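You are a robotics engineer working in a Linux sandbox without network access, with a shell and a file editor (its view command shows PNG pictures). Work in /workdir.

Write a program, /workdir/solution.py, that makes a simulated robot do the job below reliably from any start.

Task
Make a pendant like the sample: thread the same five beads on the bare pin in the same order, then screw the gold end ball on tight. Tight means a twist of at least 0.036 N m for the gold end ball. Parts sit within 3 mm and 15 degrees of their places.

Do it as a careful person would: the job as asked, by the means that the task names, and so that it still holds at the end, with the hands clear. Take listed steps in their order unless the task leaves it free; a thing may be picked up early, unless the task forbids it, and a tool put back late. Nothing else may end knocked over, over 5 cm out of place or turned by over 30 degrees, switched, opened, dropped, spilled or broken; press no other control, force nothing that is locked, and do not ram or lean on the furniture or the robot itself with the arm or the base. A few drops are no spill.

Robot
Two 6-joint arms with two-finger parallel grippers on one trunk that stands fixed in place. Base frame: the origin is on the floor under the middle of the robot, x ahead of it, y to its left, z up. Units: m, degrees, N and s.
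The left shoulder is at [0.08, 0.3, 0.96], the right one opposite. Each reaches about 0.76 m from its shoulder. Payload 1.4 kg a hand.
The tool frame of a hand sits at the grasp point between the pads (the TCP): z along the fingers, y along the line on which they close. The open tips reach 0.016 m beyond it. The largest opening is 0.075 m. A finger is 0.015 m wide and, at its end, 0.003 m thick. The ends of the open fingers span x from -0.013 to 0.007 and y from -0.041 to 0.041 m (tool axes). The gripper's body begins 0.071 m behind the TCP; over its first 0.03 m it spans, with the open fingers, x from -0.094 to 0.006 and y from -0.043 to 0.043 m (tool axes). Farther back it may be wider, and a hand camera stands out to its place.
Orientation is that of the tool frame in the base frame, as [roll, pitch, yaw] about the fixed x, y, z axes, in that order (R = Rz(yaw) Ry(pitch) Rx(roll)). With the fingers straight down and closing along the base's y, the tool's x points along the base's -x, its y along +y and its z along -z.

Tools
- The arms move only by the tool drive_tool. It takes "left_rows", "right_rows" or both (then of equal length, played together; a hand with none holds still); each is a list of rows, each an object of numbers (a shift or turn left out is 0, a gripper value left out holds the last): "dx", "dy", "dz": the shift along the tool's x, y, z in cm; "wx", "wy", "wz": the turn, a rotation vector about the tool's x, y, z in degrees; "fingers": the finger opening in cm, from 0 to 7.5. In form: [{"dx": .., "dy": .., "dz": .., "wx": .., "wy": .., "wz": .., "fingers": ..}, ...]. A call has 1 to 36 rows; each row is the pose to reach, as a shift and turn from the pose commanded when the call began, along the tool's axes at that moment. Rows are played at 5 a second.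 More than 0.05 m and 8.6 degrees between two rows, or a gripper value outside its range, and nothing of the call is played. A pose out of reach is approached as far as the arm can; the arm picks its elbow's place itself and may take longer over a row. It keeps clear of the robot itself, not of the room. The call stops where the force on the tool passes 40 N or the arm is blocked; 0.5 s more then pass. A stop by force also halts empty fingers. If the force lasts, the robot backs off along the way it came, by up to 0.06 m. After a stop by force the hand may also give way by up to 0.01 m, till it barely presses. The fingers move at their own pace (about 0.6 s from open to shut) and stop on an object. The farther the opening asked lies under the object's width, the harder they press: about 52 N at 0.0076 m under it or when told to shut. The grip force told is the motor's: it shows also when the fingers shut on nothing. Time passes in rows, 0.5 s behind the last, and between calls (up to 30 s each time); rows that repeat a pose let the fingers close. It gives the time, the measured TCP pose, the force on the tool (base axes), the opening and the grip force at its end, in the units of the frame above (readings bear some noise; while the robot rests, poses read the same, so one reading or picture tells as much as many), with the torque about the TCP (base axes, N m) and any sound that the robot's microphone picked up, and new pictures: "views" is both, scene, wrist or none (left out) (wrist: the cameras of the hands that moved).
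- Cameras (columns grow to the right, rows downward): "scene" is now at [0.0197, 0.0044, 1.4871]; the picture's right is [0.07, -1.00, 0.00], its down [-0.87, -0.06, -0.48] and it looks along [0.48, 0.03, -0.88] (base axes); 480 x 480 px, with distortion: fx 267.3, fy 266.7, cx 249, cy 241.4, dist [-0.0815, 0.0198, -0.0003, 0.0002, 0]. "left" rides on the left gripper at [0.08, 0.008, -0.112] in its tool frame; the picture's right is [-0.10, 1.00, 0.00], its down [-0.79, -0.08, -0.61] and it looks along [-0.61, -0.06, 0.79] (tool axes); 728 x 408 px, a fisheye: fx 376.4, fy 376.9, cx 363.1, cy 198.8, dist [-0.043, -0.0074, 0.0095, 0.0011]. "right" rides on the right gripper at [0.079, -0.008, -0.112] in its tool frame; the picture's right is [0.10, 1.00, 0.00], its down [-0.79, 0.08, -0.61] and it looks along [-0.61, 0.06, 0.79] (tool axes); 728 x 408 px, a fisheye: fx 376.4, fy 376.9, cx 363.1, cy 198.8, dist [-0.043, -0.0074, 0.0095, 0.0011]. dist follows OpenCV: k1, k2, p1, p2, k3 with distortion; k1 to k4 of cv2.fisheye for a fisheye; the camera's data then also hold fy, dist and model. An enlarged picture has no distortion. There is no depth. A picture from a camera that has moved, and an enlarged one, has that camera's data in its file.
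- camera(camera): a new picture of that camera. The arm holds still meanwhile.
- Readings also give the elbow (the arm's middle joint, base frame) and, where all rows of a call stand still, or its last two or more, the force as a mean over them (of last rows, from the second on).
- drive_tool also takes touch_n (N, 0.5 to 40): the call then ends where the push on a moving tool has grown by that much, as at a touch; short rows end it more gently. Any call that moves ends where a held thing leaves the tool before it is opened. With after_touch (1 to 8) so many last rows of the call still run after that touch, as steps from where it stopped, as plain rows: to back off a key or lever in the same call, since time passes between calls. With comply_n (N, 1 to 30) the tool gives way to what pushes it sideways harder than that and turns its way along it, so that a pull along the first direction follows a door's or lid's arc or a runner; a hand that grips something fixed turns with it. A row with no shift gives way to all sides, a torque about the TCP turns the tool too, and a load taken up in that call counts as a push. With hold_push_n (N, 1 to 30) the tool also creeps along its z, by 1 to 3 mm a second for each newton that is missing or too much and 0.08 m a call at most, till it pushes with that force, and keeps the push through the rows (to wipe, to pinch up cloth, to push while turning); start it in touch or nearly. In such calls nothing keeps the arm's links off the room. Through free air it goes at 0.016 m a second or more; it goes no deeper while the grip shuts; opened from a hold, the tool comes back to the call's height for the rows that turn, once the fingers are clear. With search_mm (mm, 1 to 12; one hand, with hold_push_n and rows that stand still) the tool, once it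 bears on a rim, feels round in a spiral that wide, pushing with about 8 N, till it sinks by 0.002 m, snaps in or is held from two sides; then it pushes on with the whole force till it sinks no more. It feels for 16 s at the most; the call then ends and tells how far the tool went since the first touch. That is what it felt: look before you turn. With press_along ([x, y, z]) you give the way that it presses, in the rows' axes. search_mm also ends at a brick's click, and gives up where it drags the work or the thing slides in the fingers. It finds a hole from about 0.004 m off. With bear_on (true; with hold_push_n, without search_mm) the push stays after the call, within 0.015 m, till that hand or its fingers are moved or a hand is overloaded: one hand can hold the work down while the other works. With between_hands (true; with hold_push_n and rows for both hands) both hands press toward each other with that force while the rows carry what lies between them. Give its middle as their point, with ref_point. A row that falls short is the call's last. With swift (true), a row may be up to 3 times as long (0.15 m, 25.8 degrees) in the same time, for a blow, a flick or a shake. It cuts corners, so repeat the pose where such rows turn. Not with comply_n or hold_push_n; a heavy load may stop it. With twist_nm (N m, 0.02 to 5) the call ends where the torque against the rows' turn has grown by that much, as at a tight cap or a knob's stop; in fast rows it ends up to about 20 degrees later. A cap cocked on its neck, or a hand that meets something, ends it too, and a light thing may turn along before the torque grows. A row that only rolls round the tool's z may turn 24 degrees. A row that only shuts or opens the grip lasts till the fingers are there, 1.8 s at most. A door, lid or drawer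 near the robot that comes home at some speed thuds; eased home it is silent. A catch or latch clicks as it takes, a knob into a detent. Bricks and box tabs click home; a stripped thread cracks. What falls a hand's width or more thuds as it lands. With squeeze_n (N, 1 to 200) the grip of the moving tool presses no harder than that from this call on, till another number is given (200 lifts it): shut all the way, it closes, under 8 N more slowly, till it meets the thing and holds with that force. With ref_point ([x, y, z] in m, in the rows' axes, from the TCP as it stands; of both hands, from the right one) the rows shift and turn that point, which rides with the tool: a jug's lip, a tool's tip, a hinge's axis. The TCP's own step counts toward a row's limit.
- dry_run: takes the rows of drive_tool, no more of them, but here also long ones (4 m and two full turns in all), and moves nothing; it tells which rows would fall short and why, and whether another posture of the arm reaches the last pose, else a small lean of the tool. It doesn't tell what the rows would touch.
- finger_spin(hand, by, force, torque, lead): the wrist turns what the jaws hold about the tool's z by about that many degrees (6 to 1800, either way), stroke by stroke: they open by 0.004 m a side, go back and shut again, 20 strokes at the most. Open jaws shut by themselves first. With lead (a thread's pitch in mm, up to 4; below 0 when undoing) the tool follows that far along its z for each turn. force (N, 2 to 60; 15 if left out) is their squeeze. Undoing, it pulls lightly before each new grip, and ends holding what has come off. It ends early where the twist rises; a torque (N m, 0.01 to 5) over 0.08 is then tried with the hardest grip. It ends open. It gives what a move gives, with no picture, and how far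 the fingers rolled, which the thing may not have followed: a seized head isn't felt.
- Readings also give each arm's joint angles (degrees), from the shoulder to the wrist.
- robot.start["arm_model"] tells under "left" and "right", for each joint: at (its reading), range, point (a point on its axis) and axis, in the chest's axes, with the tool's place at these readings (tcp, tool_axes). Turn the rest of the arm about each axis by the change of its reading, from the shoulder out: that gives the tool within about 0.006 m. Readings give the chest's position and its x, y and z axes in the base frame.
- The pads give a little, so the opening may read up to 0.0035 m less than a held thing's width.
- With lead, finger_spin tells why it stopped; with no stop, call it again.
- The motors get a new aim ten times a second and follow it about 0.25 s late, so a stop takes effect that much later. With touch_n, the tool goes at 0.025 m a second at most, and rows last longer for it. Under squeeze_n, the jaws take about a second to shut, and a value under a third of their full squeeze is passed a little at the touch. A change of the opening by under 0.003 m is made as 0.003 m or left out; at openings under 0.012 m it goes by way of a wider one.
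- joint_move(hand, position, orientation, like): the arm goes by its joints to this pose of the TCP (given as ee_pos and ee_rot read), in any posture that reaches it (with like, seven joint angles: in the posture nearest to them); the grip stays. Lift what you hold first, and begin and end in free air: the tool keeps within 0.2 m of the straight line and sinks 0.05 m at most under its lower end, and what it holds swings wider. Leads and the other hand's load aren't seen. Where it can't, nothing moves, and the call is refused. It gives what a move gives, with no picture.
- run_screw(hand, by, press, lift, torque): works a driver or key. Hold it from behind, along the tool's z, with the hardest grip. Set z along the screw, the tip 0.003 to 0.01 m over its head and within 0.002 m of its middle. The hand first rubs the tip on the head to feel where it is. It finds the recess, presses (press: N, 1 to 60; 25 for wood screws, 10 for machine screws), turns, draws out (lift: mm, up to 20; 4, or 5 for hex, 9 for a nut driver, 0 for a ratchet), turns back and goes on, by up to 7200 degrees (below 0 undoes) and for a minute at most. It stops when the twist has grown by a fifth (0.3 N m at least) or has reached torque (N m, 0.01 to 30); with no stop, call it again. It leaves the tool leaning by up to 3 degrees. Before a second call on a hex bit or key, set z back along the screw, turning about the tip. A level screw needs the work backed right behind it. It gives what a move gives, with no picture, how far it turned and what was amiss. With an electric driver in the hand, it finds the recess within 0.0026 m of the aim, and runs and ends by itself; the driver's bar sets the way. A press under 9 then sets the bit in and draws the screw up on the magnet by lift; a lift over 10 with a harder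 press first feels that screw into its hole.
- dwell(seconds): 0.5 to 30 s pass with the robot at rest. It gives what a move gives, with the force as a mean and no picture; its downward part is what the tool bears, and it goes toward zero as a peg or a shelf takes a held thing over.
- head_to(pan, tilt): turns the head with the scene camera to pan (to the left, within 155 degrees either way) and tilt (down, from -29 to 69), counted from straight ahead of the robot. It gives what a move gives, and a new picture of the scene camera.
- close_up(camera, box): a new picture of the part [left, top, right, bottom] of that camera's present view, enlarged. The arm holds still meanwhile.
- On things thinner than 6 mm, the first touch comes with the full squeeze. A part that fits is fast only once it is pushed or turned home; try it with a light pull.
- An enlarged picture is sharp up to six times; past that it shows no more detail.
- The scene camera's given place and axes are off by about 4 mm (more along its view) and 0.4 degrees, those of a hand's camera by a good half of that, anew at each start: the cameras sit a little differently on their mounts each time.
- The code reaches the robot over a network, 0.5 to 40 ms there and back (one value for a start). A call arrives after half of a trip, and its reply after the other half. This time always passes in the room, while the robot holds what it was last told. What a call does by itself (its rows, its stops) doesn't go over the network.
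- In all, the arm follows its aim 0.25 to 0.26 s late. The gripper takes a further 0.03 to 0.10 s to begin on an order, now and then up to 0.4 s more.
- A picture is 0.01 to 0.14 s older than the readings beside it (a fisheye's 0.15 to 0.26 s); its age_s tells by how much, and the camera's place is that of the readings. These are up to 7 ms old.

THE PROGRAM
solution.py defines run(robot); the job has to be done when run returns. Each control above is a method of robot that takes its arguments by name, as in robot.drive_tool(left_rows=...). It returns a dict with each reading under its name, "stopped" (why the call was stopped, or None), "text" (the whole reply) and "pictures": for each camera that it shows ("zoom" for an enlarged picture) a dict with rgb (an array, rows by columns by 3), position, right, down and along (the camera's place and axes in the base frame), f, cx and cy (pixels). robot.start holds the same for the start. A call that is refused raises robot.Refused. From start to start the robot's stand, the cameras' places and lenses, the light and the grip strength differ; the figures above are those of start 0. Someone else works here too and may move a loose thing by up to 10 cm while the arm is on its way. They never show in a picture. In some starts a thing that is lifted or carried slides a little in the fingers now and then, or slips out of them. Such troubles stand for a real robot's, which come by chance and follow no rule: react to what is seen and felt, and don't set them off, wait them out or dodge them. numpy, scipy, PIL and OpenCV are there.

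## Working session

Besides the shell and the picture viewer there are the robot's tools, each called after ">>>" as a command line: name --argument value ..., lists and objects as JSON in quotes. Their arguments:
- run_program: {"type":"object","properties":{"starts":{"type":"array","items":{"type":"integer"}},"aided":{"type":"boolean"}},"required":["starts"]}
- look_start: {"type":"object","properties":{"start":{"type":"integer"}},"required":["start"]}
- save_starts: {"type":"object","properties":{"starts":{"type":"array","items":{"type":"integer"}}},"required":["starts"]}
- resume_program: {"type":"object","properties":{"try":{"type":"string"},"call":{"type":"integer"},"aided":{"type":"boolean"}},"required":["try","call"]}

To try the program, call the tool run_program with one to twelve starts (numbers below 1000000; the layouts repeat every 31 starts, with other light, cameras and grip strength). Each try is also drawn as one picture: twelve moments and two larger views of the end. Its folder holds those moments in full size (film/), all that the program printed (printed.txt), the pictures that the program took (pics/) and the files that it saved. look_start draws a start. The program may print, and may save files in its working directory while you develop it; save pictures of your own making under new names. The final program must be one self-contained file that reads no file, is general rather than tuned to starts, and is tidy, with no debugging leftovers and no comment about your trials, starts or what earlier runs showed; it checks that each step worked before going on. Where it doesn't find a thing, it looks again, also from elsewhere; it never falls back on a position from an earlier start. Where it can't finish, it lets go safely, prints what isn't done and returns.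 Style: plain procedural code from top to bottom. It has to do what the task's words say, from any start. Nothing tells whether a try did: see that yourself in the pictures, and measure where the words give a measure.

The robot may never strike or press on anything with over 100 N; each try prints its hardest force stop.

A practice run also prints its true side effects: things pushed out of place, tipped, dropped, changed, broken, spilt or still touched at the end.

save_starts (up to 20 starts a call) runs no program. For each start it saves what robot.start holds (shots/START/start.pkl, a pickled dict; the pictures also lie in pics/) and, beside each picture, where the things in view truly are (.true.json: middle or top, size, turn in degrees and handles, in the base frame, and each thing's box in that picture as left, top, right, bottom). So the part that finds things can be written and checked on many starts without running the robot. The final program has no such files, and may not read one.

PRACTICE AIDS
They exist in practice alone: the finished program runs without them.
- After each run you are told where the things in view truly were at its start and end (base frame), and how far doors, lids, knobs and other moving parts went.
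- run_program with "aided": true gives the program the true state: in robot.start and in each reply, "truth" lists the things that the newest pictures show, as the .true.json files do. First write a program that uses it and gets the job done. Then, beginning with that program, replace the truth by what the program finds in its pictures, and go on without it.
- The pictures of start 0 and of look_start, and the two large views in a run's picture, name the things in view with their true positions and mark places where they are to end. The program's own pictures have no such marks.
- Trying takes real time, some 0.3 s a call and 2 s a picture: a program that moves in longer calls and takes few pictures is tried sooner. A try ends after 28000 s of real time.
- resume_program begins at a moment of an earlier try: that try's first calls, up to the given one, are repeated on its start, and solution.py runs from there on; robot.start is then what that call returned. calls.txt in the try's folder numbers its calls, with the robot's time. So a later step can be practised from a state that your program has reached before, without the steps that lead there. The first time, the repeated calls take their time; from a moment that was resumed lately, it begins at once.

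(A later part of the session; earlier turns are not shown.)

```bash
cd /workdir && sed -n 830,1220p solution.py
```

```text
    for side in (0, -0.06, 0.06):
        glide(robot, hand, [above(aimed_pose(hand)[0]), over_pin(hand, 0.05) + BOARD['axes'][:, 0] * side], 0.075)
        locate([look(robot, hand, middle, 0.135) for middle in board_halves()], name)
        if name in PLACES:
            return
    raise Trouble(f'the {name} part is nowhere on the board')


def approach(robot, hand, name):
    """Look down on a loose part from close by. Gives its middle."""
    if name not in PLACES:
        seek(robot, hand, name)
    place = PLACES[name]
    glide(robot, hand, [above(aimed_pose(hand)[0]), above(place)], 0.03)
    if on_felt(name):
        room, ARMS[hand]['roll'] = roomiest(hand, name)
        if room < -2 * MM:
            raise Trouble(f'the fingers have no room by the {name} part')
    glide(robot, hand, [place + 0.035 * UP])
    pic = look(robot, hand, place, 0.034)
    seen, score = find_bead(pic, name, place, 20 * MM)
    if score < 0.3:
        BARE.append(place)
        raise Trouble(f'the {name} part is not where it was')
    return refine_bead(pic, name, seen, 1 * MM)[0]


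def pick(robot, hand, name):
    """Take a part from its stand or from the felt, as near its middle as may be, so that it stays upright."""
    part, heights = approach(robot, hand, name), []
    aim = part + 0.01 * UP
    glide(robot, hand, [aim], pace=8 * MM)
    for k in range(-1, 25):
        settle(robot, hand, overhead(hand, aim))
        if held_up(hand):
            raise Trouble(f'something keeps the fingers from the {name} part')
        pic = look(robot, hand, part)
        seen, score = refine_bead(pic, name, part, 6 * MM)
        if score < 0.3:
            raise Trouble(f'the {name} part is not where it was')
        heights.append(seen[2])
        part = at_height(pic, seen, np.mean(heights))
        place, tool = true_pose(hand)
        miss = part + on_felt(name) * (FINGER_REACH - half_height(name)) * UP - place
        slack = ((0.4 if name == 'gold' else 0.6) + 0.03 * k) * MM
        centred = abs(miss @ tool[:, 1]) < slack and np.linalg.norm(miss[:2]) < 3 * slack
        if centred and abs(miss[2]) < (1.5 if on_felt(name) else 2) * MM + slack:
            break
        aim = aim + miss * patience(max(k, 0))
    else:
        raise Trouble(f'the fingers did not settle round the {name} part')
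    if set_fingers(robot, hand, 0, squeeze_n=10) < EMPTY:
        set_fingers(robot, hand, 0.03)
        raise Trouble(f'the fingers missed the {name} part')
    place, tool = true_pose(hand)
    HELD.update(name=name, hand=hand, middle=GRASP + tool.T @ (part - place))
    del PLACES[name]
    glide(robot, hand, [aimed_pose(hand)[0] + 0.02 * UP], pace=4 * MM)


def put_down(robot, hand):
    """Set the held part on the free felt in front of the pin's holder."""
    rest = PLACES['pin'] + BOARD['axes'] @ [0, 0.06, FINGER_REACH - FELT_TO_TIP]
    rise(robot, hand)
    glide(robot, hand, [above(rest), rest + 0.015 * UP])
    glide(robot, hand, [rest], pace=3 * MM)
    settle(robot, hand, ARMS[hand]['aim'])
    set_fingers(robot, hand, 0.026)
    HELD.clear()


def watch_part(hand, pic):
    """Note where the held part sits in the fingers. If it has shifted, its upper mouth tells its tilt."""
    name = HELD['name']
    if NOW[hand + '_opening'] < EMPTY:
        raise Trouble(f'the {name} part is not in the fingers')
    place, tool = true_pose(hand, HELD['middle'])
    seen, _ = refine_bead(pic, name, place, 5 * MM)
    middle = seen if abs(seen[2] - place[2]) > 4 * MM else at_height(pic, seen, place[2])
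    HELD['middle'] = HELD['middle'] + tool.T @ (middle - place)
    if np.linalg.norm(HELD['middle'] - HELD.get('checked at', 0)) > 0.8 * MM:
        top, clear = middle + half_height(name) * UP, 1
        if name != 'gold':
            seen, clear = match(pic, top, [rings(*MOUTH_RADII)], 2.5 * MM, 0.06 * MM)
            top = at_height(pic, seen, top[2])
        HELD.update({'axis': tool.T @ (top - middle), 'checked at': HELD['middle'], 'askew': clear < 0.33})
    HELD['mouth'] = HELD['middle'] - HELD['axis']


# ---------------------------------------------------------------- threading

def sight_pin(robot, hand):
    """From right above, with the held part beside the pin: the holder's top and the pin's tip."""
    place = over_pin(hand, 0.021)
    rise(robot, hand)
    glide(robot, hand, [above(place), place])
    pic = look(robot, hand, 0.7 * PLACES['pin'] + 0.3 * place, 0.028)
    top, score = track_holder(hand, pic, PLACES['pin'] - HOLDER_TO_TIP * UP, 12 * MM, spread(0.03, 25))
    tip, clear = find_tip(pic, top + HOLDER_TO_TIP * UP, 7 * MM)
    if score < 0.4 or clear < 0.36:
        raise Trouble('the pin is not where it was')
    watch_part(hand, pic)
    return top, tip


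def shoulder_drop(hand):
    """The shoulder's turn, and the hand's way, for each metre that this joint alone lowers the hand."""
    way = chain(hand, ARMS[hand]['q'], GRASP)[2][:3, 1]
    return np.array([0, -1, 0, 0, 0, 0]) / way[2], -way / way[2]


def landing(robot, hand, top, tip):
    """How high the held part's mouth is over the hidden tip, and the shift that would make it land there."""
    pic = look(robot, hand, 0.4 * top + 0.6 * tip, 0.026)
    watch_part(hand, pic)
    seen, score = track_holder(hand, pic, top, 9 * MM)
    if score < 0.4:
        raise Trouble('the pin is not where it was')
    miss = tip + at_height(pic, seen, top[2]) - top - true_pose(hand, HELD['mouth'])[0]
    return -miss[2], (miss + min(miss[2], 0) * shoulder_drop(hand)[1])[:2]


def let_down(robot, hand, top, tip):
    """Let the part down by the shoulder alone, which strays least: a bead till it is well on, the ball till it sits.

    Gives whether it got there. A ball that is stopped right over the pin sits on it, and would carry it off.
    """
    ball = HELD['name'] == 'gold'
    for step in [7 * MM] + [3 * MM] * 12:
        move(robot, hand, ARMS[hand]['aim'] + np.outer((0.5, 1), step * shoulder_drop(hand)[0]))
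        gap, off = landing(robot, hand, top, tip)
        stray = np.linalg.norm(off)
        if held_up(hand):
            return gap < ((0.5 if stray < 1.8 * MM else -2) if ball else -5) * MM
        if gap < -half_height(HELD['name']) - (6 if ball else 3.5) * MM:
            return True
        if gap > 0 and stray > (1.4 if gap > 2 * MM else 2) * MM:
            return False
    return False


def align(robot, hand, top, tip):
    """Bring the held part to rest over the tip. Gives whether that worked."""
    aim = tip + 0.011 * UP
    for k in range(20):
        settle(robot, hand, overhead(hand, aim, HELD['mouth']))
        gap, off = landing(robot, hand, top, tip)
        if gap < 12 * MM and np.linalg.norm(off) < (0.7 + 0.03 * k) * MM:
            return not HELD['askew']
        aim = aim + patience(k) * np.r_[off, 8.5 * MM - gap]
    return False


def thread(robot, hand):
    """Set the held part on the pin and let it go. One that won't go on is put down, to be gripped anew."""
    name = HELD['name']
    for _ in range(9):
        top, tip = sight_pin(robot, hand)
        if HELD['askew']:
            break
        if align(robot, hand, top, tip) and let_down(robot, hand, top, tip):
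            set_fingers(robot, hand, 0.028)
            HELD.clear()
            rise(robot, hand)
            return
    put_down(robot, hand)
    raise Trouble(f'the {name} part did not go on the pin')


def on_pin(robot, hand, name, level):
    """Whether the topmost thing on the pin has a part's outline and tone, with its middle that high over the tip."""
    expected = PLACES['pin'] + level * UP
    pic = look(robot, hand, expected, 0.026)
    seen, score = find_bead(pic, name, expected, 14 * MM)
    tone = np.median(ring_tones(pic, seen, 0.85 * SHAPES[name][0] * MM, 0.6), 0)
    excess = unlikeness(tone, TONES[name]) - unlikeness(tone, list(TONES.values())).min()
    return score > 0.33 and excess < 1.6


# ---------------------------------------------------------------- screwing

def sight_pendant(robot, hand, beads, ball):
    """Roughly where the ball shows from the side. A bead has much the same outline, so the whole stack is sought."""
    parts = list(zip(beads, PLACES['pin'] + np.outer(levels_of(beads), UP))) + [('gold', ball)]
    middle = (parts[0][1] + ball) / 2
    pic = look(robot, hand, middle, 0.052)
    outline = pendant_outline(pic, middle, parts)
    seen, score = match(pic, middle, [outline], 20 * MM, 0.3 * MM, spread(0.08, 11))
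    if score < 0.22:
        raise Trouble('the pendant is not where it was')
    return seen + ball - middle


def sight_ball(robot, hand, ball, search):
    """Look at the ball on the pin from the side. Gives the picture and the point of the ray to it."""
    pic = look(robot, hand, ball)
    seen, score = match(pic, ball, bead_outlines('gold', pic, ball), search, 0.2 * MM, spread(0.04, 5))
    seen, score = match(pic, seen, bead_outlines('gold', pic, seen), 0.6 * MM, 0.08 * MM, spread(0.03, 7))
    if score < 0.25:
        raise Trouble('the gold ball is not on the pin')
    return pic, pic['position'] + unit(seen - pic['position']) * np.linalg.norm(ball - pic['position'])


def face_ball(robot, hand, beads, ball, yaw):
    """Change to the posture that can turn about the pin, and fit the arm's model to it."""
    zero, sightings = ARMS[hand]['zero'], []
    swing(robot, hand, joints_for(hand, ball + 0.06 * UP, attitude(yaw), SIDE_JOINTS, GRASP) - zero, 0.04)
    for turn, height in ((0, 0.02), (STROKE, 0.012), (-STROKE, 0.012), (0, 0.012)):
        travel(robot, hand, [(ball + height * UP, attitude(yaw + turn))])
        settle(robot, hand, ARMS[hand]['aim'])
        seen = sight_pendant(robot, hand, beads, ball)
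        sightings.append(record(hand, ball, *sight_ball(robot, hand, seen, 4 * MM)))
        fit_zeros(hand, sightings, zero, 1)


def stroke(robot, hand, ball, yaw, aim, depth, squeeze):
    """Grip the ball with the fingers lower than usual by a depth, press it down, turn it clockwise and let go.

    Gives the next aim, and the mean twist that was felt unless the grip was lost.
    """
    tool, down = attitude(yaw + STROKE), -depth * UP
    travel(robot, hand, [(aim + down, tool)], 0.026)
    for k in range(12):
        settle(robot, hand, path_through(hand, [(aim + down, tool)])[0])
        miss = sight_ball(robot, hand, ball, 6 * MM)[1] + down - true_pose(hand)[0]
        aim = aim + 0.5 * miss
        if np.linalg.norm(miss[:2]) < (1.5 + 0.1 * k) * MM and abs(miss[2]) < (1.6 + 0.1 * k) * MM:
            break
    set_fingers(robot, hand, 0, squeeze_n=squeeze)
    twists = []
    for turn in np.linspace(STROKE, -STROKE, 5):
        if NOW[hand + '_opening'] < EMPTY or NOW['stopped']:
            break
        poses = line(aimed_pose(hand), (aim + down - 5 * MM * UP, attitude(yaw + turn)), 2 * MM)
        if not play(robot, hand, path_through(hand, poses + poses[-1:])):
            twists.append(NOW[hand + '_moment'][2])
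    set_fingers(robot, hand, 0.026)
    return aim, np.mean(twists[1:]) if len(twists) == 5 else None


def screw(robot, hand, beads, twists):
    """Turn the ball stroke by stroke with an ever harder and deeper grip, till the fingers only slip on it.

    The wrist's own friction is what shows while the ball runs freely; only the twist beyond that counts.
    """
    ball = PLACES['pin'] + 1 * MM * UP
    yaw = heading(hand, ball)
    face_ball(robot, hand, beads, ball, yaw)
    aim, lost = ball, 0
    for _ in range(45):
        depth = min(0.25 * len(twists) + 0.8 * lost, 4) * MM
        aim, twist = stroke(robot, hand, ball, yaw, aim, depth, min(10 + 2 * len(twists), 35))
        if twist is None:
            lost += 1
            continue
        twists.append(twist)
        held = min(twists[-5:]) - np.median(twists[:16])
        if held > 2 * TIGHT:
            print(f'The gold ball holds against a twist of {held:.2f} N m.')
            return
    raise Trouble('the gold ball did not come tight')


# ---------------------------------------------------------------- the job

def prepare(robot):
    wake(robot)
    for hand in OTHER:
        place, tool = true_pose(hand)
        travel(robot, hand, [(place + 0.09 * UP, tool)], 0.034)
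        calibrated = calibrate_mount(robot, hand)
        park(robot, hand)
        if not (calibrated or calibrate_mount(robot, hand)):
            raise Trouble(f'the {hand} camera does not show its fingertips')


def read_sample(robot):
    for first in range(len(HEAD_VIEWS)):
        STANDS.clear()
        BOARD['tones'] = {}
        survey(robot, SHAPES, SHAPES, first)
        order = read_stack(robot, PLACES['sample'])
        if order:
            return order
    raise Trouble('the beads of the sample could not be told')


def hand_for(name):
    """The hand that has room by a part, is fitted to the board, and has to stretch least for the part and the pin."""
    def ease(hand):
        elbows = [overhead(hand, above(PLACES.get(thing, PLACES['pin'])))[2] for thing in ('pin', name)]
        room = roomiest(hand, name)[0] if name in PLACES and on_felt(name) else 0
        return room >= 0, bool(ARMS[hand]['sightings']), min(elbows) + 0.2 * max(elbows) + 20 * room / MM
    return max(OTHER, key=ease)


def bring(robot, hand):
    """Bring a hand over the board, with the other out of its way."""
    park(robot, OTHER[hand])
    arm = ARMS[hand]
    if arm['parked']:
        arm['parked'] = False
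        if arm['sightings']:
            swing(robot, hand, overhead(hand, over_pin(hand, 0.05)))
        else:
            register(robot, hand)


def register_hands(robot, parts):
    """Fit each hand that is needed to the board, while all the parts are still there to be seen."""
    hands = dict.fromkeys(map(hand_for, parts))
    for _ in range(3):
        try:
            for hand in reversed(hands):
                bring(robot, hand)
            return
        except Trouble as trouble:
            print(f'{trouble}; looking again')
            survey(robot, SHAPES, parts)
    raise Trouble('the hands did not find the board')


def add_part(robot, name, threaded):
    """Put a part on the pin over those that are threaded; the ball is screwed tight too.

    After a mishap the board is looked over anew, and the work goes on from where the part is then.
    """
    level = BALL_SEAT if name == 'gold' else levels_of(threaded + [name])[-1]
    twists = []
    for attempt in range(6):
        try:
            if attempt or name not in PLACES:
                loose = [part for part in SHAPES if part not in threaded + [HELD.get('name')]]
                survey(robot, loose, [] if HELD else [name], attempt // 2)
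            hand = HELD['hand'] if HELD else hand_for(name)
            bring(robot, hand)
            if HELD or not (attempt and on_pin(robot, hand, name, level)):
                if not HELD:
                    pick(robot, hand, name)
                thread(robot, hand)
                twists.clear()
                if not on_pin(robot, hand, name, level):
                    raise Trouble(f'the {name} part did not stay on the pin')
            if name == 'gold':
                screw(robot, hand, threaded, twists)
            return
        except (Trouble, robot.Refused) as trouble:
            print(f'{trouble}; looking again')
            if HELD and NOW[HELD['hand'] + '_opening'] < EMPTY:
                HELD.clear()
    raise Trouble(f'the {name} part could not be put in its place')


def check_pendant(robot, order):
    for first in range(len(HEAD_VIEWS)):
        survey(robot, first=first)
        if read_stack(robot, PLACES['pin']) == order:
            return
    raise Trouble('the pendant does not look like the sample')


def let_go(robot):
    """Set a held part down, and take the hands away."""
    for hand in OTHER:
        try:
            if HELD.get('hand') == hand:
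                bring(robot, hand)
                put_down(robot, hand)
            set_fingers(robot, hand, 0.03)
            park(robot, hand)
        except (Trouble, robot.Refused) as trouble:
            print(f'the {hand} hand could not be taken away: {trouble}')


def run(robot):
    parts, threaded = ['the five beads', 'gold'], []
    try:
        prepare(robot)
        order = read_sample(robot)
        parts = order + ['gold']
        register_hands(robot, parts)
        for name in parts:
            add_part(robot, name, threaded)
            threaded.append(name)
        check_pendant(robot, order)
        print('Done:', ', '.join(order), 'and the gold ball, screwed tight.')
    except (Trouble, robot.Refused) as trouble:
        let_go(robot)
        print(f'Not done: {trouble}.')
        if threaded != parts:
            print('Still to be put in place:', ', '.join(parts[len(threaded):]), 'end ball.')
```

```bash
cd /workdir; ls runs/069_start189108; cat runs/069_start189108/printed.txt; cat t_end.py
```

```text
calls.txt
film
film.png
pics
printed.txt
solution.py
The gold ball holds against a twist of 0.09 N m.
Done: green, silver, white, pink, black and the gold ball, screwed tight.
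import sys,re,glob
for r in sorted(glob.glob(f'runs/{sys.argv[1]}*')):
    print('==',r); tw=None
    for l in open(r+'/dbg.txt'):
        if 'stopped' in l or 'TROUBLE' in l: print('   ',l.strip()[:120])
        m=re.match(r' *[\d.]+ twist (\d+) (\[.*?\]) (\[.*?\]) (.*)',l)
        if m: tw=m.groups()
        m=re.match(r' *[\d.]+ STROKE (\d+) (\S+) (\S+) (.*)',l)
        if m and (int(m.group(1)) in (0,10) or int(m.group(1))>=17): print('  ',m.group(1),tw[0],m.group(3),tw[1],'fz',tw[2].split()[-1][:-1],'dz',tw[3].strip('[] ').split()[-1],m.group(4))
```

View /workdir/runs/069_start189108/film.png

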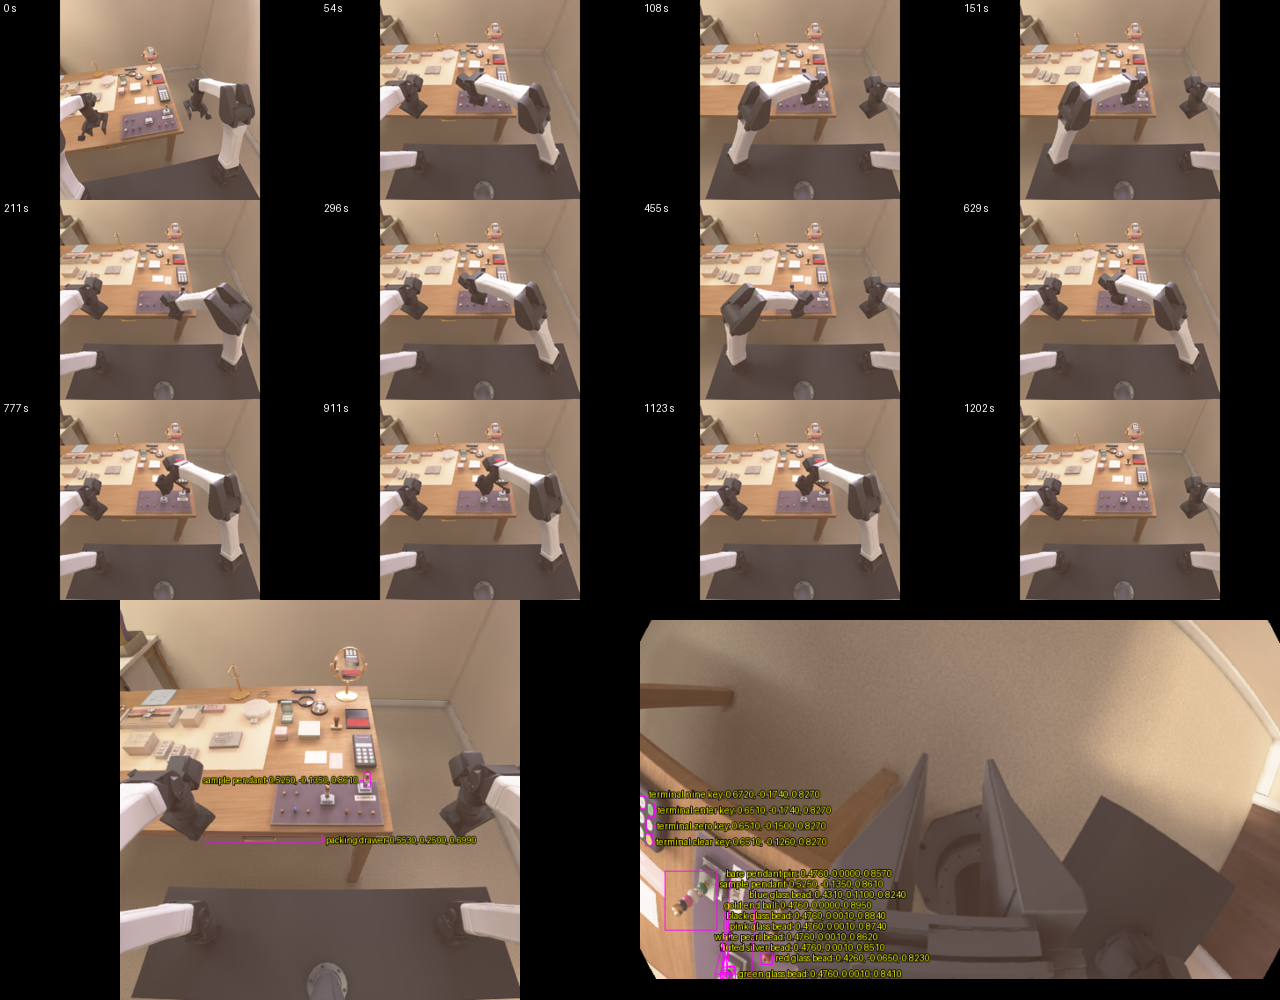

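```bash
cd /workdir && cmp solution.py runs/069_start189108/solution.py && echo same
```

```text
same
```

>>> run_program --starts '[155093,245499,341104,403235,465427,527366,589057,651058,713122,775406,837348,899300]'

```text
start 155093: the program ran to its end; ended at 1039 s after 665 calls; force stops 0; side effects: none; picture: runs/073_start155093/film.png
truly, at the start (base frame, m): green glass bead middle [0.455, 0.11, 0.824], turned -90.0 degrees; fluted silver bead middle [0.375, -0.11, 0.823], turned -90.0 degrees; white pearl bead middle [0.38, 0.155, 0.825], turned -90.0 degrees; pink glass bead middle [0.455, 0.155, 0.824], turned -90.0 degrees; black glass bead middle [0.38, 0.065, 0.823], turned -90.0 degrees; gold end ball middle [0.375, -0.155, 0.826], turned -90.0 degrees; sample pendant middle [0.475, -0.135, 0.861], turned -90.0 degrees; blue glass bead middle [0.38, 0.11, 0.824], turned -90.0 degrees; packing drawer middle [0.503, 0.25, 0.699], slid to 0.0 (shut 0.0, open 0.28); red glass bead middle [0.375, -0.065, 0.823], turned -90.0 degrees; terminal enter key middle [0.601, -0.174, 0.827], slid to -0.0 (shut 0.0, open 0.002); terminal zero key middle [0.601, -0.15, 0.827], slid to -0.0 (shut 0.0, open 0.002); terminal nine key middle [0.622, -0.174, 0.827], slid to -0.0 (shut 0.0, open 0.002); terminal clear key middle [0.601, -0.126, 0.827], slid to -0.0 (shut 0.0, open 0.002); terminal eight key middle [0.622, -0.15, 0.827], slid to -0.0 (shut 0.0, open 0.002); terminal six key middle [0.643, -0.174, 0.827], slid to -0.0 (shut 0.0, open 0.002)
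truly, at the end (base frame, m): green glass bead middle [0.427, 0.001, 0.841], turned -111.0 degrees; fluted silver bead middle [0.427, 0.001, 0.851], turned -118.0 degrees; white pearl bead middle [0.427, 0.001, 0.862], turned -142.0 degrees; pink glass bead middle [0.427, 0.001, 0.874], turned -176.0 degrees; black glass bead middle [0.427, 0.001, 0.884], turned 40.0 degrees; gold end ball middle [0.427, 0.001, 0.895], turned -1.0 degrees; sample pendant middle [0.476, -0.135, 0.861], turned -90.0 degrees; blue glass bead middle [0.383, 0.111, 0.824], turned -91.0 degrees; packing drawer middle [0.503, 0.25, 0.699], slid to 0.0 (shut 0.0, open 0.28); red glass bead middle [0.376, -0.064, 0.823], turned -91.0 degrees; terminal enter key middle [0.601, -0.174, 0.827], slid to -0.0 (shut 0.0, open 0.002); terminal zero key middle [0.601, -0.15, 0.827], slid to -0.0 (shut 0.0, open 0.002); terminal nine key middle [0.622, -0.174, 0.827], slid to -0.0 (shut 0.0, open 0.002); terminal eight key middle [0.622, -0.15, 0.827], slid to -0.0 (shut 0.0, open 0.002); terminal clear key middle [0.601, -0.126, 0.827], slid to -0.0 (shut 0.0, open 0.002); terminal six key middle [0.643, -0.174, 0.827], slid to -0.0 (shut 0.0, open 0.002)
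truly, parts that move: packing drawer slides from 0 (shut) to 280 (open) mm: 0 at the start, 0 to 0 on the way, 0 at the end; terminal enter key slides from 0 (shut) to 2 (open) mm: -0 at the start, -0 to -0 on the way, -0 at the end; terminal zero key slides from 0 (shut) to 2 (open) mm: -0 at the start, -0 to -0 on the way, -0 at the end; terminal nine key slides from 0 (shut) to 2 (open) mm: -0 at the start, -0 to -0 on the way, -0 at the end; terminal clear key slides from 0 (shut) to 2 (open) mm: -0 at the start, -0 to -0 on the way, -0 at the end; terminal eight key slides from 0 (shut) to 2 (open) mm: -0 at the start, -0 to -0 on the way, -0 at the end; terminal six key slides from 0 (shut) to 2 (open) mm: -0 at the start, -0 to -0 on the way, -0 at the end; terminal seven key slides from 0 (shut) to 2 (open) mm: -0 at the start, -0 to -0 on the way, -0 at the end
The gold ball holds against a twist of 0.12 N m.
Done: green, silver, white, pink, black and the gold ball, screwed tight.

start 245499: the program ran to its end; ended at 1018 s after 656 calls; force stops 0; side effects: none; picture: runs/073_start245499/film.png
truly, at the start (base frame, m): green glass bead middle [0.505, 0.16, 0.824], turned -90.0 degrees; fluted silver bead middle [0.425, -0.06, 0.823], turned -90.0 degrees; white pearl bead middle [0.43, 0.205, 0.825], turned -90.0 degrees; pink glass bead middle [0.505, 0.205, 0.824], turned -90.0 degrees; black glass bead middle [0.43, 0.115, 0.823], turned -90.0 degrees; gold end ball middle [0.425, -0.105, 0.826], turned -90.0 degrees; blue glass bead middle [0.43, 0.16, 0.824], turned -90.0 degrees; packing drawer middle [0.553, 0.3, 0.699], slid to 0.0 (shut 0.0, open 0.28); sample pendant middle [0.525, -0.085, 0.861], turned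 -90.0 degrees; bare pendant pin middle [0.475, 0.05, 0.857], turned -90.0 degrees; bead board middle [0.475, 0.05, 0.816], turned -90.0 degrees; red glass bead middle [0.425, -0.015, 0.823], turned -90.0 degrees; terminal enter key middle [0.651, -0.124, 0.827], slid to -0.0 (shut 0.0, open 0.002); terminal zero key middle [0.651, -0.1, 0.827], slid to -0.0 (shut 0.0, open 0.002); terminal nine key middle [0.672, -0.124, 0.827], slid to -0.0 (shut 0.0, open 0.002); terminal clear key middle [0.651, -0.076, 0.827], slid to -0.0 (shut 0.0, open 0.002)
truly, at the end (base frame, m): green glass bead middle [0.475, 0.05, 0.841], turned 117.0 degrees; fluted silver bead middle [0.475, 0.05, 0.851], turned 80.0 degrees; white pearl bead middle [0.475, 0.05, 0.862], turned 8.0 degrees; pink glass bead middle [0.475, 0.05, 0.874], turned -65.0 degrees; black glass bead middle [0.475, 0.051, 0.884], turned 30.0 degrees; gold end ball middle [0.475, 0.051, 0.895], turned -75.0 degrees; blue glass bead middle [0.431, 0.161, 0.824], turned -91.0 degrees; packing drawer middle [0.553, 0.3, 0.699], slid to 0.0 (shut 0.0, open 0.28); bare pendant pin middle [0.475, 0.051, 0.857], turned -92.0 degrees; sample pendant middle [0.523, -0.085, 0.861], turned -91.0 degrees; bead board middle [0.475, 0.051, 0.816], turned -91.0 degrees; red glass bead middle [0.424, -0.014, 0.823], turned -91.0 degrees
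truly, parts that move: packing drawer slides from 0 (shut) to 280 (open) mm: 0 at the start, 0 to 0 on the way, 0 at the end; terminal enter key slides from 0 (shut) to 2 (open) mm: -0 at the start, -0 to -0 on the way, -0 at the end; terminal zero key slides from 0 (shut) to 2 (open) mm: -0 at the start, -0 to -0 on the way, -0 at the end; terminal nine key slides from 0 (shut) to 2 (open) mm: -0 at the start, -0 to -0 on the way, -0 at the end; terminal clear key slides from 0 (shut) to 2 (open) mm: -0 at the start, -0 to -0 on the way, -0 at the end; terminal eight key slides from 0 (shut) to 2 (open) mm: -0 at the start, -0 to -0 on the way, -0 at the end; terminal six key slides from 0 (shut) to 2 (open) mm: -0 at the start, -0 to -0 on the way, -0 at the end; terminal seven key slides from 0 (shut) to 2 (open) mm: -0 at the start, -0 to -0 on the way, -0 at the end
The gold ball holds against a twist of 0.13 N m.
Done: green, silver, white, pink, black and the gold ball, screwed tight.

start 341104: the program ran to its end; ended at 1048 s after 669 calls; force stops 0; side effects: none; picture: runs/073_start341104/film.png
truly, at the start (base frame, m): green glass bead middle [0.455, 0.16, 0.824], turned -90.0 degrees; fluted silver bead middle [0.375, -0.06, 0.823], turned -90.0 degrees; white pearl bead middle [0.38, 0.205, 0.825], turned -90.0 degrees; pink glass bead middle [0.455, 0.205, 0.824], turned -90.0 degrees; black glass bead middle [0.38, 0.115, 0.823], turned -90.0 degrees; gold end ball middle [0.375, -0.105, 0.826], turned -90.0 degrees; blue glass bead middle [0.38, 0.16, 0.824], turned -90.0 degrees; packing drawer middle [0.503, 0.3, 0.699], slid to 0.0 (shut 0.0, open 0.28); sample pendant middle [0.475, -0.085, 0.861], turned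 -90.0 degrees; bare pendant pin middle [0.425, 0.05, 0.857], turned -90.0 degrees; bead board middle [0.425, 0.05, 0.816], turned -90.0 degrees; terminal enter key middle [0.601, -0.124, 0.827], slid to -0.0 (shut 0.0, open 0.002); terminal zero key middle [0.601, -0.1, 0.827], slid to -0.0 (shut 0.0, open 0.002); terminal nine key middle [0.622, -0.124, 0.827], slid to -0.0 (shut 0.0, open 0.002); red glass bead middle [0.375, -0.015, 0.823], turned -90.0 degrees; terminal eight key middle [0.622, -0.1, 0.827], slid to -0.0 (shut 0.0, open 0.002)
truly, at the end (base frame, m): green glass bead middle [0.427, 0.051, 0.841], turned -96.0 degrees; fluted silver bead middle [0.427, 0.05, 0.851], turned -84.0 degrees; white pearl bead middle [0.427, 0.051, 0.862], turned -105.0 degrees; pink glass bead middle [0.427, 0.051, 0.874], turned -141.0 degrees; black glass bead middle [0.427, 0.051, 0.884], turned -123.0 degrees; gold end ball middle [0.427, 0.05, 0.895], turned -5.0 degrees; blue glass bead middle [0.384, 0.161, 0.824], turned -91.0 degrees; packing drawer middle [0.503, 0.3, 0.699], slid to 0.0 (shut 0.0, open 0.28); sample pendant middle [0.475, -0.085, 0.861], turned -91.0 degrees; bare pendant pin middle [0.427, 0.05, 0.857], turned -93.0 degrees; terminal enter key middle [0.601, -0.124, 0.827], slid to -0.0 (shut 0.0, open 0.002); bead board middle [0.427, 0.05, 0.816], turned -91.0 degrees; red glass bead middle [0.377, -0.014, 0.823], turned -91.0 degrees; terminal nine key middle [0.622, -0.124, 0.827], slid to -0.0 (shut 0.0, open 0.002); terminal zero key middle [0.601, -0.1, 0.827], slid to -0.0 (shut 0.0, open 0.002); terminal six key middle [0.643, -0.124, 0.827], slid to -0.0 (shut 0.0, open 0.002)
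truly, parts that move: packing drawer slides from 0 (shut) to 280 (open) mm: 0 at the start, 0 to 0 on the way, 0 at the end; terminal enter key slides from 0 (shut) to 2 (open) mm: -0 at the start, -0 to -0 on the way, -0 at the end; terminal zero key slides from 0 (shut) to 2 (open) mm: -0 at the start, -0 to -0 on the way, -0 at the end; terminal nine key slides from 0 (shut) to 2 (open) mm: -0 at the start, -0 to -0 on the way, -0 at the end; terminal eight key slides from 0 (shut) to 2 (open) mm: -0 at the start, -0 to -0 on the way, -0 at the end; terminal six key slides from 0 (shut) to 2 (open) mm: -0 at the start, -0 to -0 on the way, -0 at the end; terminal clear key slides from 0 (shut) to 2 (open) mm: -0 at the start, -0 to -0 on the way, -0 at the end; terminal five key slides from 0 (shut) to 2 (open) mm: -0 at the start, -0 to -0 on the way, -0 at the end
The gold ball holds against a twist of 0.12 N m.
Done: green, silver, white, pink, black and the gold ball, screwed tight.

start 403235: the program ran to its end; ended at 883 s after 564 calls; force stops 0; side effects: none; picture: runs/073_start403235/film.png
truly, at the start (base frame, m): green glass bead middle [0.455, -0.04, 0.824], turned -90.0 degrees; fluted silver bead middle [0.375, -0.26, 0.823], turned -90.0 degrees; white pearl bead middle [0.38, 0.005, 0.825], turned -90.0 degrees; pink glass bead middle [0.455, 0.005, 0.824], turned -90.0 degrees; black glass bead middle [0.38, -0.085, 0.823], turned -90.0 degrees; gold end ball middle [0.375, -0.305, 0.826], turned -90.0 degrees; sample pendant middle [0.475, -0.285, 0.861], turned -90.0 degrees; red glass bead middle [0.375, -0.215, 0.823], turned -90.0 degrees; bare pendant pin middle [0.425, -0.15, 0.857], turned -90.0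 degrees; bead board middle [0.425, -0.15, 0.816], turned -90.0 degrees; terminal zero key middle [0.601, -0.3, 0.827], slid to -0.0 (shut 0.0, open 0.002); terminal enter key middle [0.601, -0.324, 0.827], slid to -0.0 (shut 0.0, open 0.002); terminal clear key middle [0.601, -0.276, 0.827], slid to -0.0 (shut 0.0, open 0.002); terminal eight key middle [0.622, -0.3, 0.827], slid to -0.0 (shut 0.0, open 0.002); terminal nine key middle [0.622, -0.324, 0.827], slid to -0.0 (shut 0.0, open 0.002); terminal seven key middle [0.622, -0.276, 0.827], slid to -0.0 (shut 0.0, open 0.002)
truly, at the end (base frame, m): green glass bead middle [0.426, -0.149, 0.841], turned -105.0 degrees; fluted silver bead middle [0.426, -0.15, 0.851], turned -111.0 degrees; white pearl bead middle [0.427, -0.15, 0.862], turned -152.0 degrees; pink glass bead middle [0.426, -0.15, 0.874], turned -169.0 degrees; black glass bead middle [0.426, -0.149, 0.884], turned 136.0 degrees; gold end ball middle [0.426, -0.15, 0.895], turned 12.0 degrees; sample pendant middle [0.476, -0.285, 0.861], turned -90.0 degrees; red glass bead middle [0.376, -0.214, 0.823], turned -90.0 degrees; bare pendant pin middle [0.426, -0.15, 0.857], turned -92.0 degrees; bead board middle [0.426, -0.15, 0.816], turned -90.0 degrees; terminal enter key middle [0.601, -0.324, 0.827], slid to -0.0 (shut 0.0, open 0.002); terminal zero key middle [0.601, -0.3, 0.827], slid to -0.0 (shut 0.0, open 0.002); terminal clear key middle [0.601, -0.276, 0.827], slid to -0.0 (shut 0.0, open 0.002); terminal nine key middle [0.622, -0.324, 0.827], slid to -0.0 (shut 0.0, open 0.002); terminal eight key middle [0.622, -0.3, 0.827], slid to -0.0 (shut 0.0, open 0.002); terminal seven key middle [0.622, -0.276, 0.827], slid to -0.0 (shut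 0.0, open 0.002)
truly, parts that move: terminal zero key slides from 0 (shut) to 2 (open) mm: -0 at the start, -0 to -0 on the way, -0 at the end; terminal enter key slides from 0 (shut) to 2 (open) mm: -0 at the start, -0 to -0 on the way, -0 at the end; terminal clear key slides from 0 (shut) to 2 (open) mm: -0 at the start, -0 to -0 on the way, -0 at the end; terminal eight key slides from 0 (shut) to 2 (open) mm: -0 at the start, -0 to -0 on the way, -0 at the end; terminal nine key slides from 0 (shut) to 2 (open) mm: -0 at the start, -0 to -0 on the way, -0 at the end; terminal seven key slides from 0 (shut) to 2 (open) mm: -0 at the start, -0 to -0 on the way, -0 at the end; packing drawer slides from 0 (shut) to 280 (open) mm: 0 at the start, 0 to 0 on the way, 0 at the end; pink ring box lid turns from 0 (shut) to 100 (open) degrees: -0 at the start, -0 to -0 on the way, -0 at the end
The gold ball holds against a twist of 0.11 N m.
Done: green, silver, white, pink, black and the gold ball, screwed tight.

start 465427: the program ran to its end; ended at 952 s after 629 calls; force stops 0; side effects: none; picture: runs/073_start465427/film.png
truly, at the start (base frame, m): green glass bead middle [0.505, 0.01, 0.824], turned -90.0 degrees; fluted silver bead middle [0.425, -0.21, 0.823], turned -90.0 degrees; white pearl bead middle [0.43, 0.055, 0.825], turned -90.0 degrees; pink glass bead middle [0.505, 0.055, 0.824], turned -90.0 degrees; black glass bead middle [0.43, -0.035, 0.823], turned -90.0 degrees; gold end ball middle [0.425, -0.255, 0.826], turned -90.0 degrees; sample pendant middle [0.525, -0.235, 0.861], turned -90.0 degrees; red glass bead middle [0.425, -0.165, 0.823], turned -90.0 degrees; bare pendant pin middle [0.475, -0.1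, 0.857], turned -90.0 degrees; bead board middle [0.475, -0.1, 0.816], turned -90.0 degrees; terminal enter key middle [0.651, -0.274, 0.827], slid to -0.0 (shut 0.0, open 0.002); terminal zero key middle [0.651, -0.25, 0.827], slid to -0.0 (shut 0.0, open 0.002); terminal clear key middle [0.651, -0.226, 0.827], slid to -0.0 (shut 0.0, open 0.002); terminal nine key middle [0.672, -0.274, 0.827], slid to -0.0 (shut 0.0, open 0.002); terminal eight key middle [0.672, -0.25, 0.827], slid to -0.0 (shut 0.0, open 0.002); packing drawer middle [0.553, 0.15, 0.699], slid to 0.0 (shut 0.0, open 0.28)
truly, at the end (base frame, m): green glass bead middle [0.477, -0.099, 0.841], turned -127.0 degrees; fluted silver bead middle [0.477, -0.099, 0.851], turned -142.0 degrees; white pearl bead middle [0.477, -0.099, 0.862], turned 166.0 degrees; pink glass bead middle [0.477, -0.099, 0.874], turned 130.0 degrees; black glass bead middle [0.477, -0.099, 0.884], turned 42.0 degrees; gold end ball middle [0.477, -0.099, 0.895], turned 1.0 degrees; sample pendant middle [0.526, -0.235, 0.861], turned -90.0 degrees; red glass bead middle [0.427, -0.164, 0.823], turned -90.0 degrees; bare pendant pin middle [0.477, -0.099, 0.857], turned -92.0 degrees; bead board middle [0.477, -0.099, 0.816], turned -90.0 degrees; terminal enter key middle [0.651, -0.274, 0.827], slid to -0.0 (shut 0.0, open 0.002); terminal zero key middle [0.651, -0.25, 0.827], slid to -0.0 (shut 0.0, open 0.002); terminal nine key middle [0.672, -0.274, 0.827], slid to -0.0 (shut 0.0, open 0.002); terminal clear key middle [0.651, -0.226, 0.827], slid to -0.0 (shut 0.0, open 0.002); terminal eight key middle [0.672, -0.25, 0.827], slid to -0.0 (shut 0.0, open 0.002); terminal six key middle [0.693, -0.274, 0.827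], slid to -0.0 (shut 0.0, open 0.002)
truly, parts that move: terminal enter key slides from 0 (shut) to 2 (open) mm: -0 at the start, -0 to -0 on the way, -0 at the end; terminal zero key slides from 0 (shut) to 2 (open) mm: -0 at the start, -0 to -0 on the way, -0 at the end; terminal clear key slides from 0 (shut) to 2 (open) mm: -0 at the start, -0 to -0 on the way, -0 at the end; terminal nine key slides from 0 (shut) to 2 (open) mm: -0 at the start, -0 to -0 on the way, -0 at the end; terminal eight key slides from 0 (shut) to 2 (open) mm: -0 at the start, -0 to -0 on the way, -0 at the end; packing drawer slides from 0 (shut) to 280 (open) mm: 0 at the start, 0 to 0 on the way, 0 at the end; terminal seven key slides from 0 (shut) to 2 (open) mm: -0 at the start, -0 to -0 on the way, -0 at the end; pink ring box lid turns from 0 (shut) to 100 (open) degrees: -0 at the start, -0 to -0 on the way, -0 at the end
The gold ball holds against a twist of 0.10 N m.
Done: green, silver, white, pink, black and the gold ball, screwed tight.

start 527366: the program ran to its end; ended at 907 s after 563 calls; force stops 0; side effects: none; picture: runs/073_start527366/film.png
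truly, at the start (base frame, m): green glass bead middle [0.455, 0.06, 0.824], turned -90.0 degrees; fluted silver bead middle [0.375, -0.16, 0.823], turned -90.0 degrees; white pearl bead middle [0.38, 0.105, 0.825], turned -90.0 degrees; pink glass bead middle [0.455, 0.105, 0.824], turned -90.0 degrees; black glass bead middle [0.38, 0.015, 0.823], turned -90.0 degrees; gold end ball middle [0.375, -0.205, 0.826], turned -90.0 degrees; sample pendant middle [0.475, -0.185, 0.861], turned -90.0 degrees; red glass bead middle [0.375, -0.115, 0.823], turned -90.0 degrees; terminal enter key middle [0.601, -0.224, 0.827], slid to -0.0 (shut 0.0, open 0.002); terminal zero key middle [0.601, -0.2, 0.827], slid to -0.0 (shut 0.0, open 0.002); packing drawer middle [0.503, 0.2, 0.699], slid to 0.0 (shut 0.0, open 0.28); terminal nine key middle [0.622, -0.224, 0.827], slid to -0.0 (shut 0.0, open 0.002); terminal clear key middle [0.601, -0.176, 0.827], slid to -0.0 (shut 0.0, open 0.002); blue glass bead middle [0.38, 0.06, 0.824], turned -90.0 degrees; terminal eight key middle [0.622, -0.2, 0.827], slid to -0.0 (shut 0.0, open 0.002); bare pendant pin middle [0.425, -0.05, 0.857], turned -90.0 degrees
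truly, at the end (base frame, m): green glass bead middle [0.426, -0.05, 0.841], turned -149.0 degrees; fluted silver bead middle [0.426, -0.049, 0.851], turned 129.0 degrees; white pearl bead middle [0.426, -0.049, 0.862], turned 164.0 degrees; pink glass bead middle [0.426, -0.05, 0.874], turned 99.0 degrees; black glass bead middle [0.426, -0.049, 0.884], turned -150.0 degrees; gold end ball middle [0.426, -0.05, 0.895], turned -4.0 degrees; sample pendant middle [0.476, -0.185, 0.861], turned -90.0 degrees; red glass bead middle [0.376, -0.114, 0.823], turned -90.0 degrees; terminal enter key middle [0.601, -0.224, 0.827], slid to -0.0 (shut 0.0, open 0.002); terminal zero key middle [0.601, -0.2, 0.827], slid to -0.0 (shut 0.0, open 0.002); terminal nine key middle [0.622, -0.224, 0.827], slid to -0.0 (shut 0.0, open 0.002); terminal clear key middle [0.601, -0.176, 0.827], slid to -0.0 (shut 0.0, open 0.002); terminal eight key middle [0.622, -0.2, 0.827], slid to -0.0 (shut 0.0, open 0.002); blue glass bead middle [0.381, 0.061, 0.824], turned -90.0 degrees; terminal six key middle [0.643, -0.224, 0.827], slid to -0.0 (shut 0.0, open 0.002); bare pendant pin middle [0.426, -0.05, 0.857], turned -92.0 degrees
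truly, parts that move: terminal enter key slides from 0 (shut) to 2 (open) mm: -0 at the start, -0 to -0 on the way, -0 at the end; terminal zero key slides from 0 (shut) to 2 (open) mm: -0 at the start, -0 to -0 on the way, -0 at the end; packing drawer slides from 0 (shut) to 280 (open) mm: 0 at the start, 0 to 0 on the way, 0 at the end; terminal nine key slides from 0 (shut) to 2 (open) mm: -0 at the start, -0 to -0 on the way, -0 at the end; terminal clear key slides from 0 (shut) to 2 (open) mm: -0 at the start, -0 to -0 on the way, -0 at the end; terminal eight key slides from 0 (shut) to 2 (open) mm: -0 at the start, -0 to -0 on the way, -0 at the end; terminal six key slides from 0 (shut) to 2 (open) mm: -0 at the start, -0 to -0 on the way, -0 at the end; terminal seven key slides from 0 (shut) to 2 (open) mm: -0 at the start, -0 to -0 on the way, -0 at the end
The gold ball holds against a twist of 0.14 N m.
Done: green, silver, white, pink, black and the gold ball, screwed tight.

start 589057: the program ran to its end; ended at 1003 s after 638 calls; force stops 0; side effects: none; picture: runs/073_start589057/film.png
truly, at the start (base frame, m): green glass bead middle [0.405, 0.06, 0.824], turned -90.0 degrees; fluted silver bead middle [0.325, -0.16, 0.823], turned -90.0 degrees; white pearl bead middle [0.33, 0.105, 0.825], turned -90.0 degrees; pink glass bead middle [0.405, 0.105, 0.824], turned -90.0 degrees; black glass bead middle [0.33, 0.015, 0.823], turned -90.0 degrees; gold end ball middle [0.325, -0.205, 0.826], turned -90.0 degrees; sample pendant middle [0.425, -0.185, 0.861], turned -90.0 degrees; terminal enter key middle [0.551, -0.224, 0.827], slid to -0.0 (shut 0.0, open 0.002); terminal zero key middle [0.551, -0.2, 0.827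], slid to -0.0 (shut 0.0, open 0.002); terminal nine key middle [0.572, -0.224, 0.827], slid to -0.0 (shut 0.0, open 0.002); red glass bead middle [0.325, -0.115, 0.823], turned -90.0 degrees; terminal clear key middle [0.551, -0.176, 0.827], slid to -0.0 (shut 0.0, open 0.002); terminal eight key middle [0.572, -0.2, 0.827], slid to -0.0 (shut 0.0, open 0.002); packing drawer middle [0.453, 0.2, 0.699], slid to 0.0 (shut 0.0, open 0.28); terminal six key middle [0.593, -0.224, 0.827], slid to -0.0 (shut 0.0, open 0.002); terminal seven key middle [0.572, -0.176, 0.827], slid to -0.0 (shut 0.0, open 0.002)
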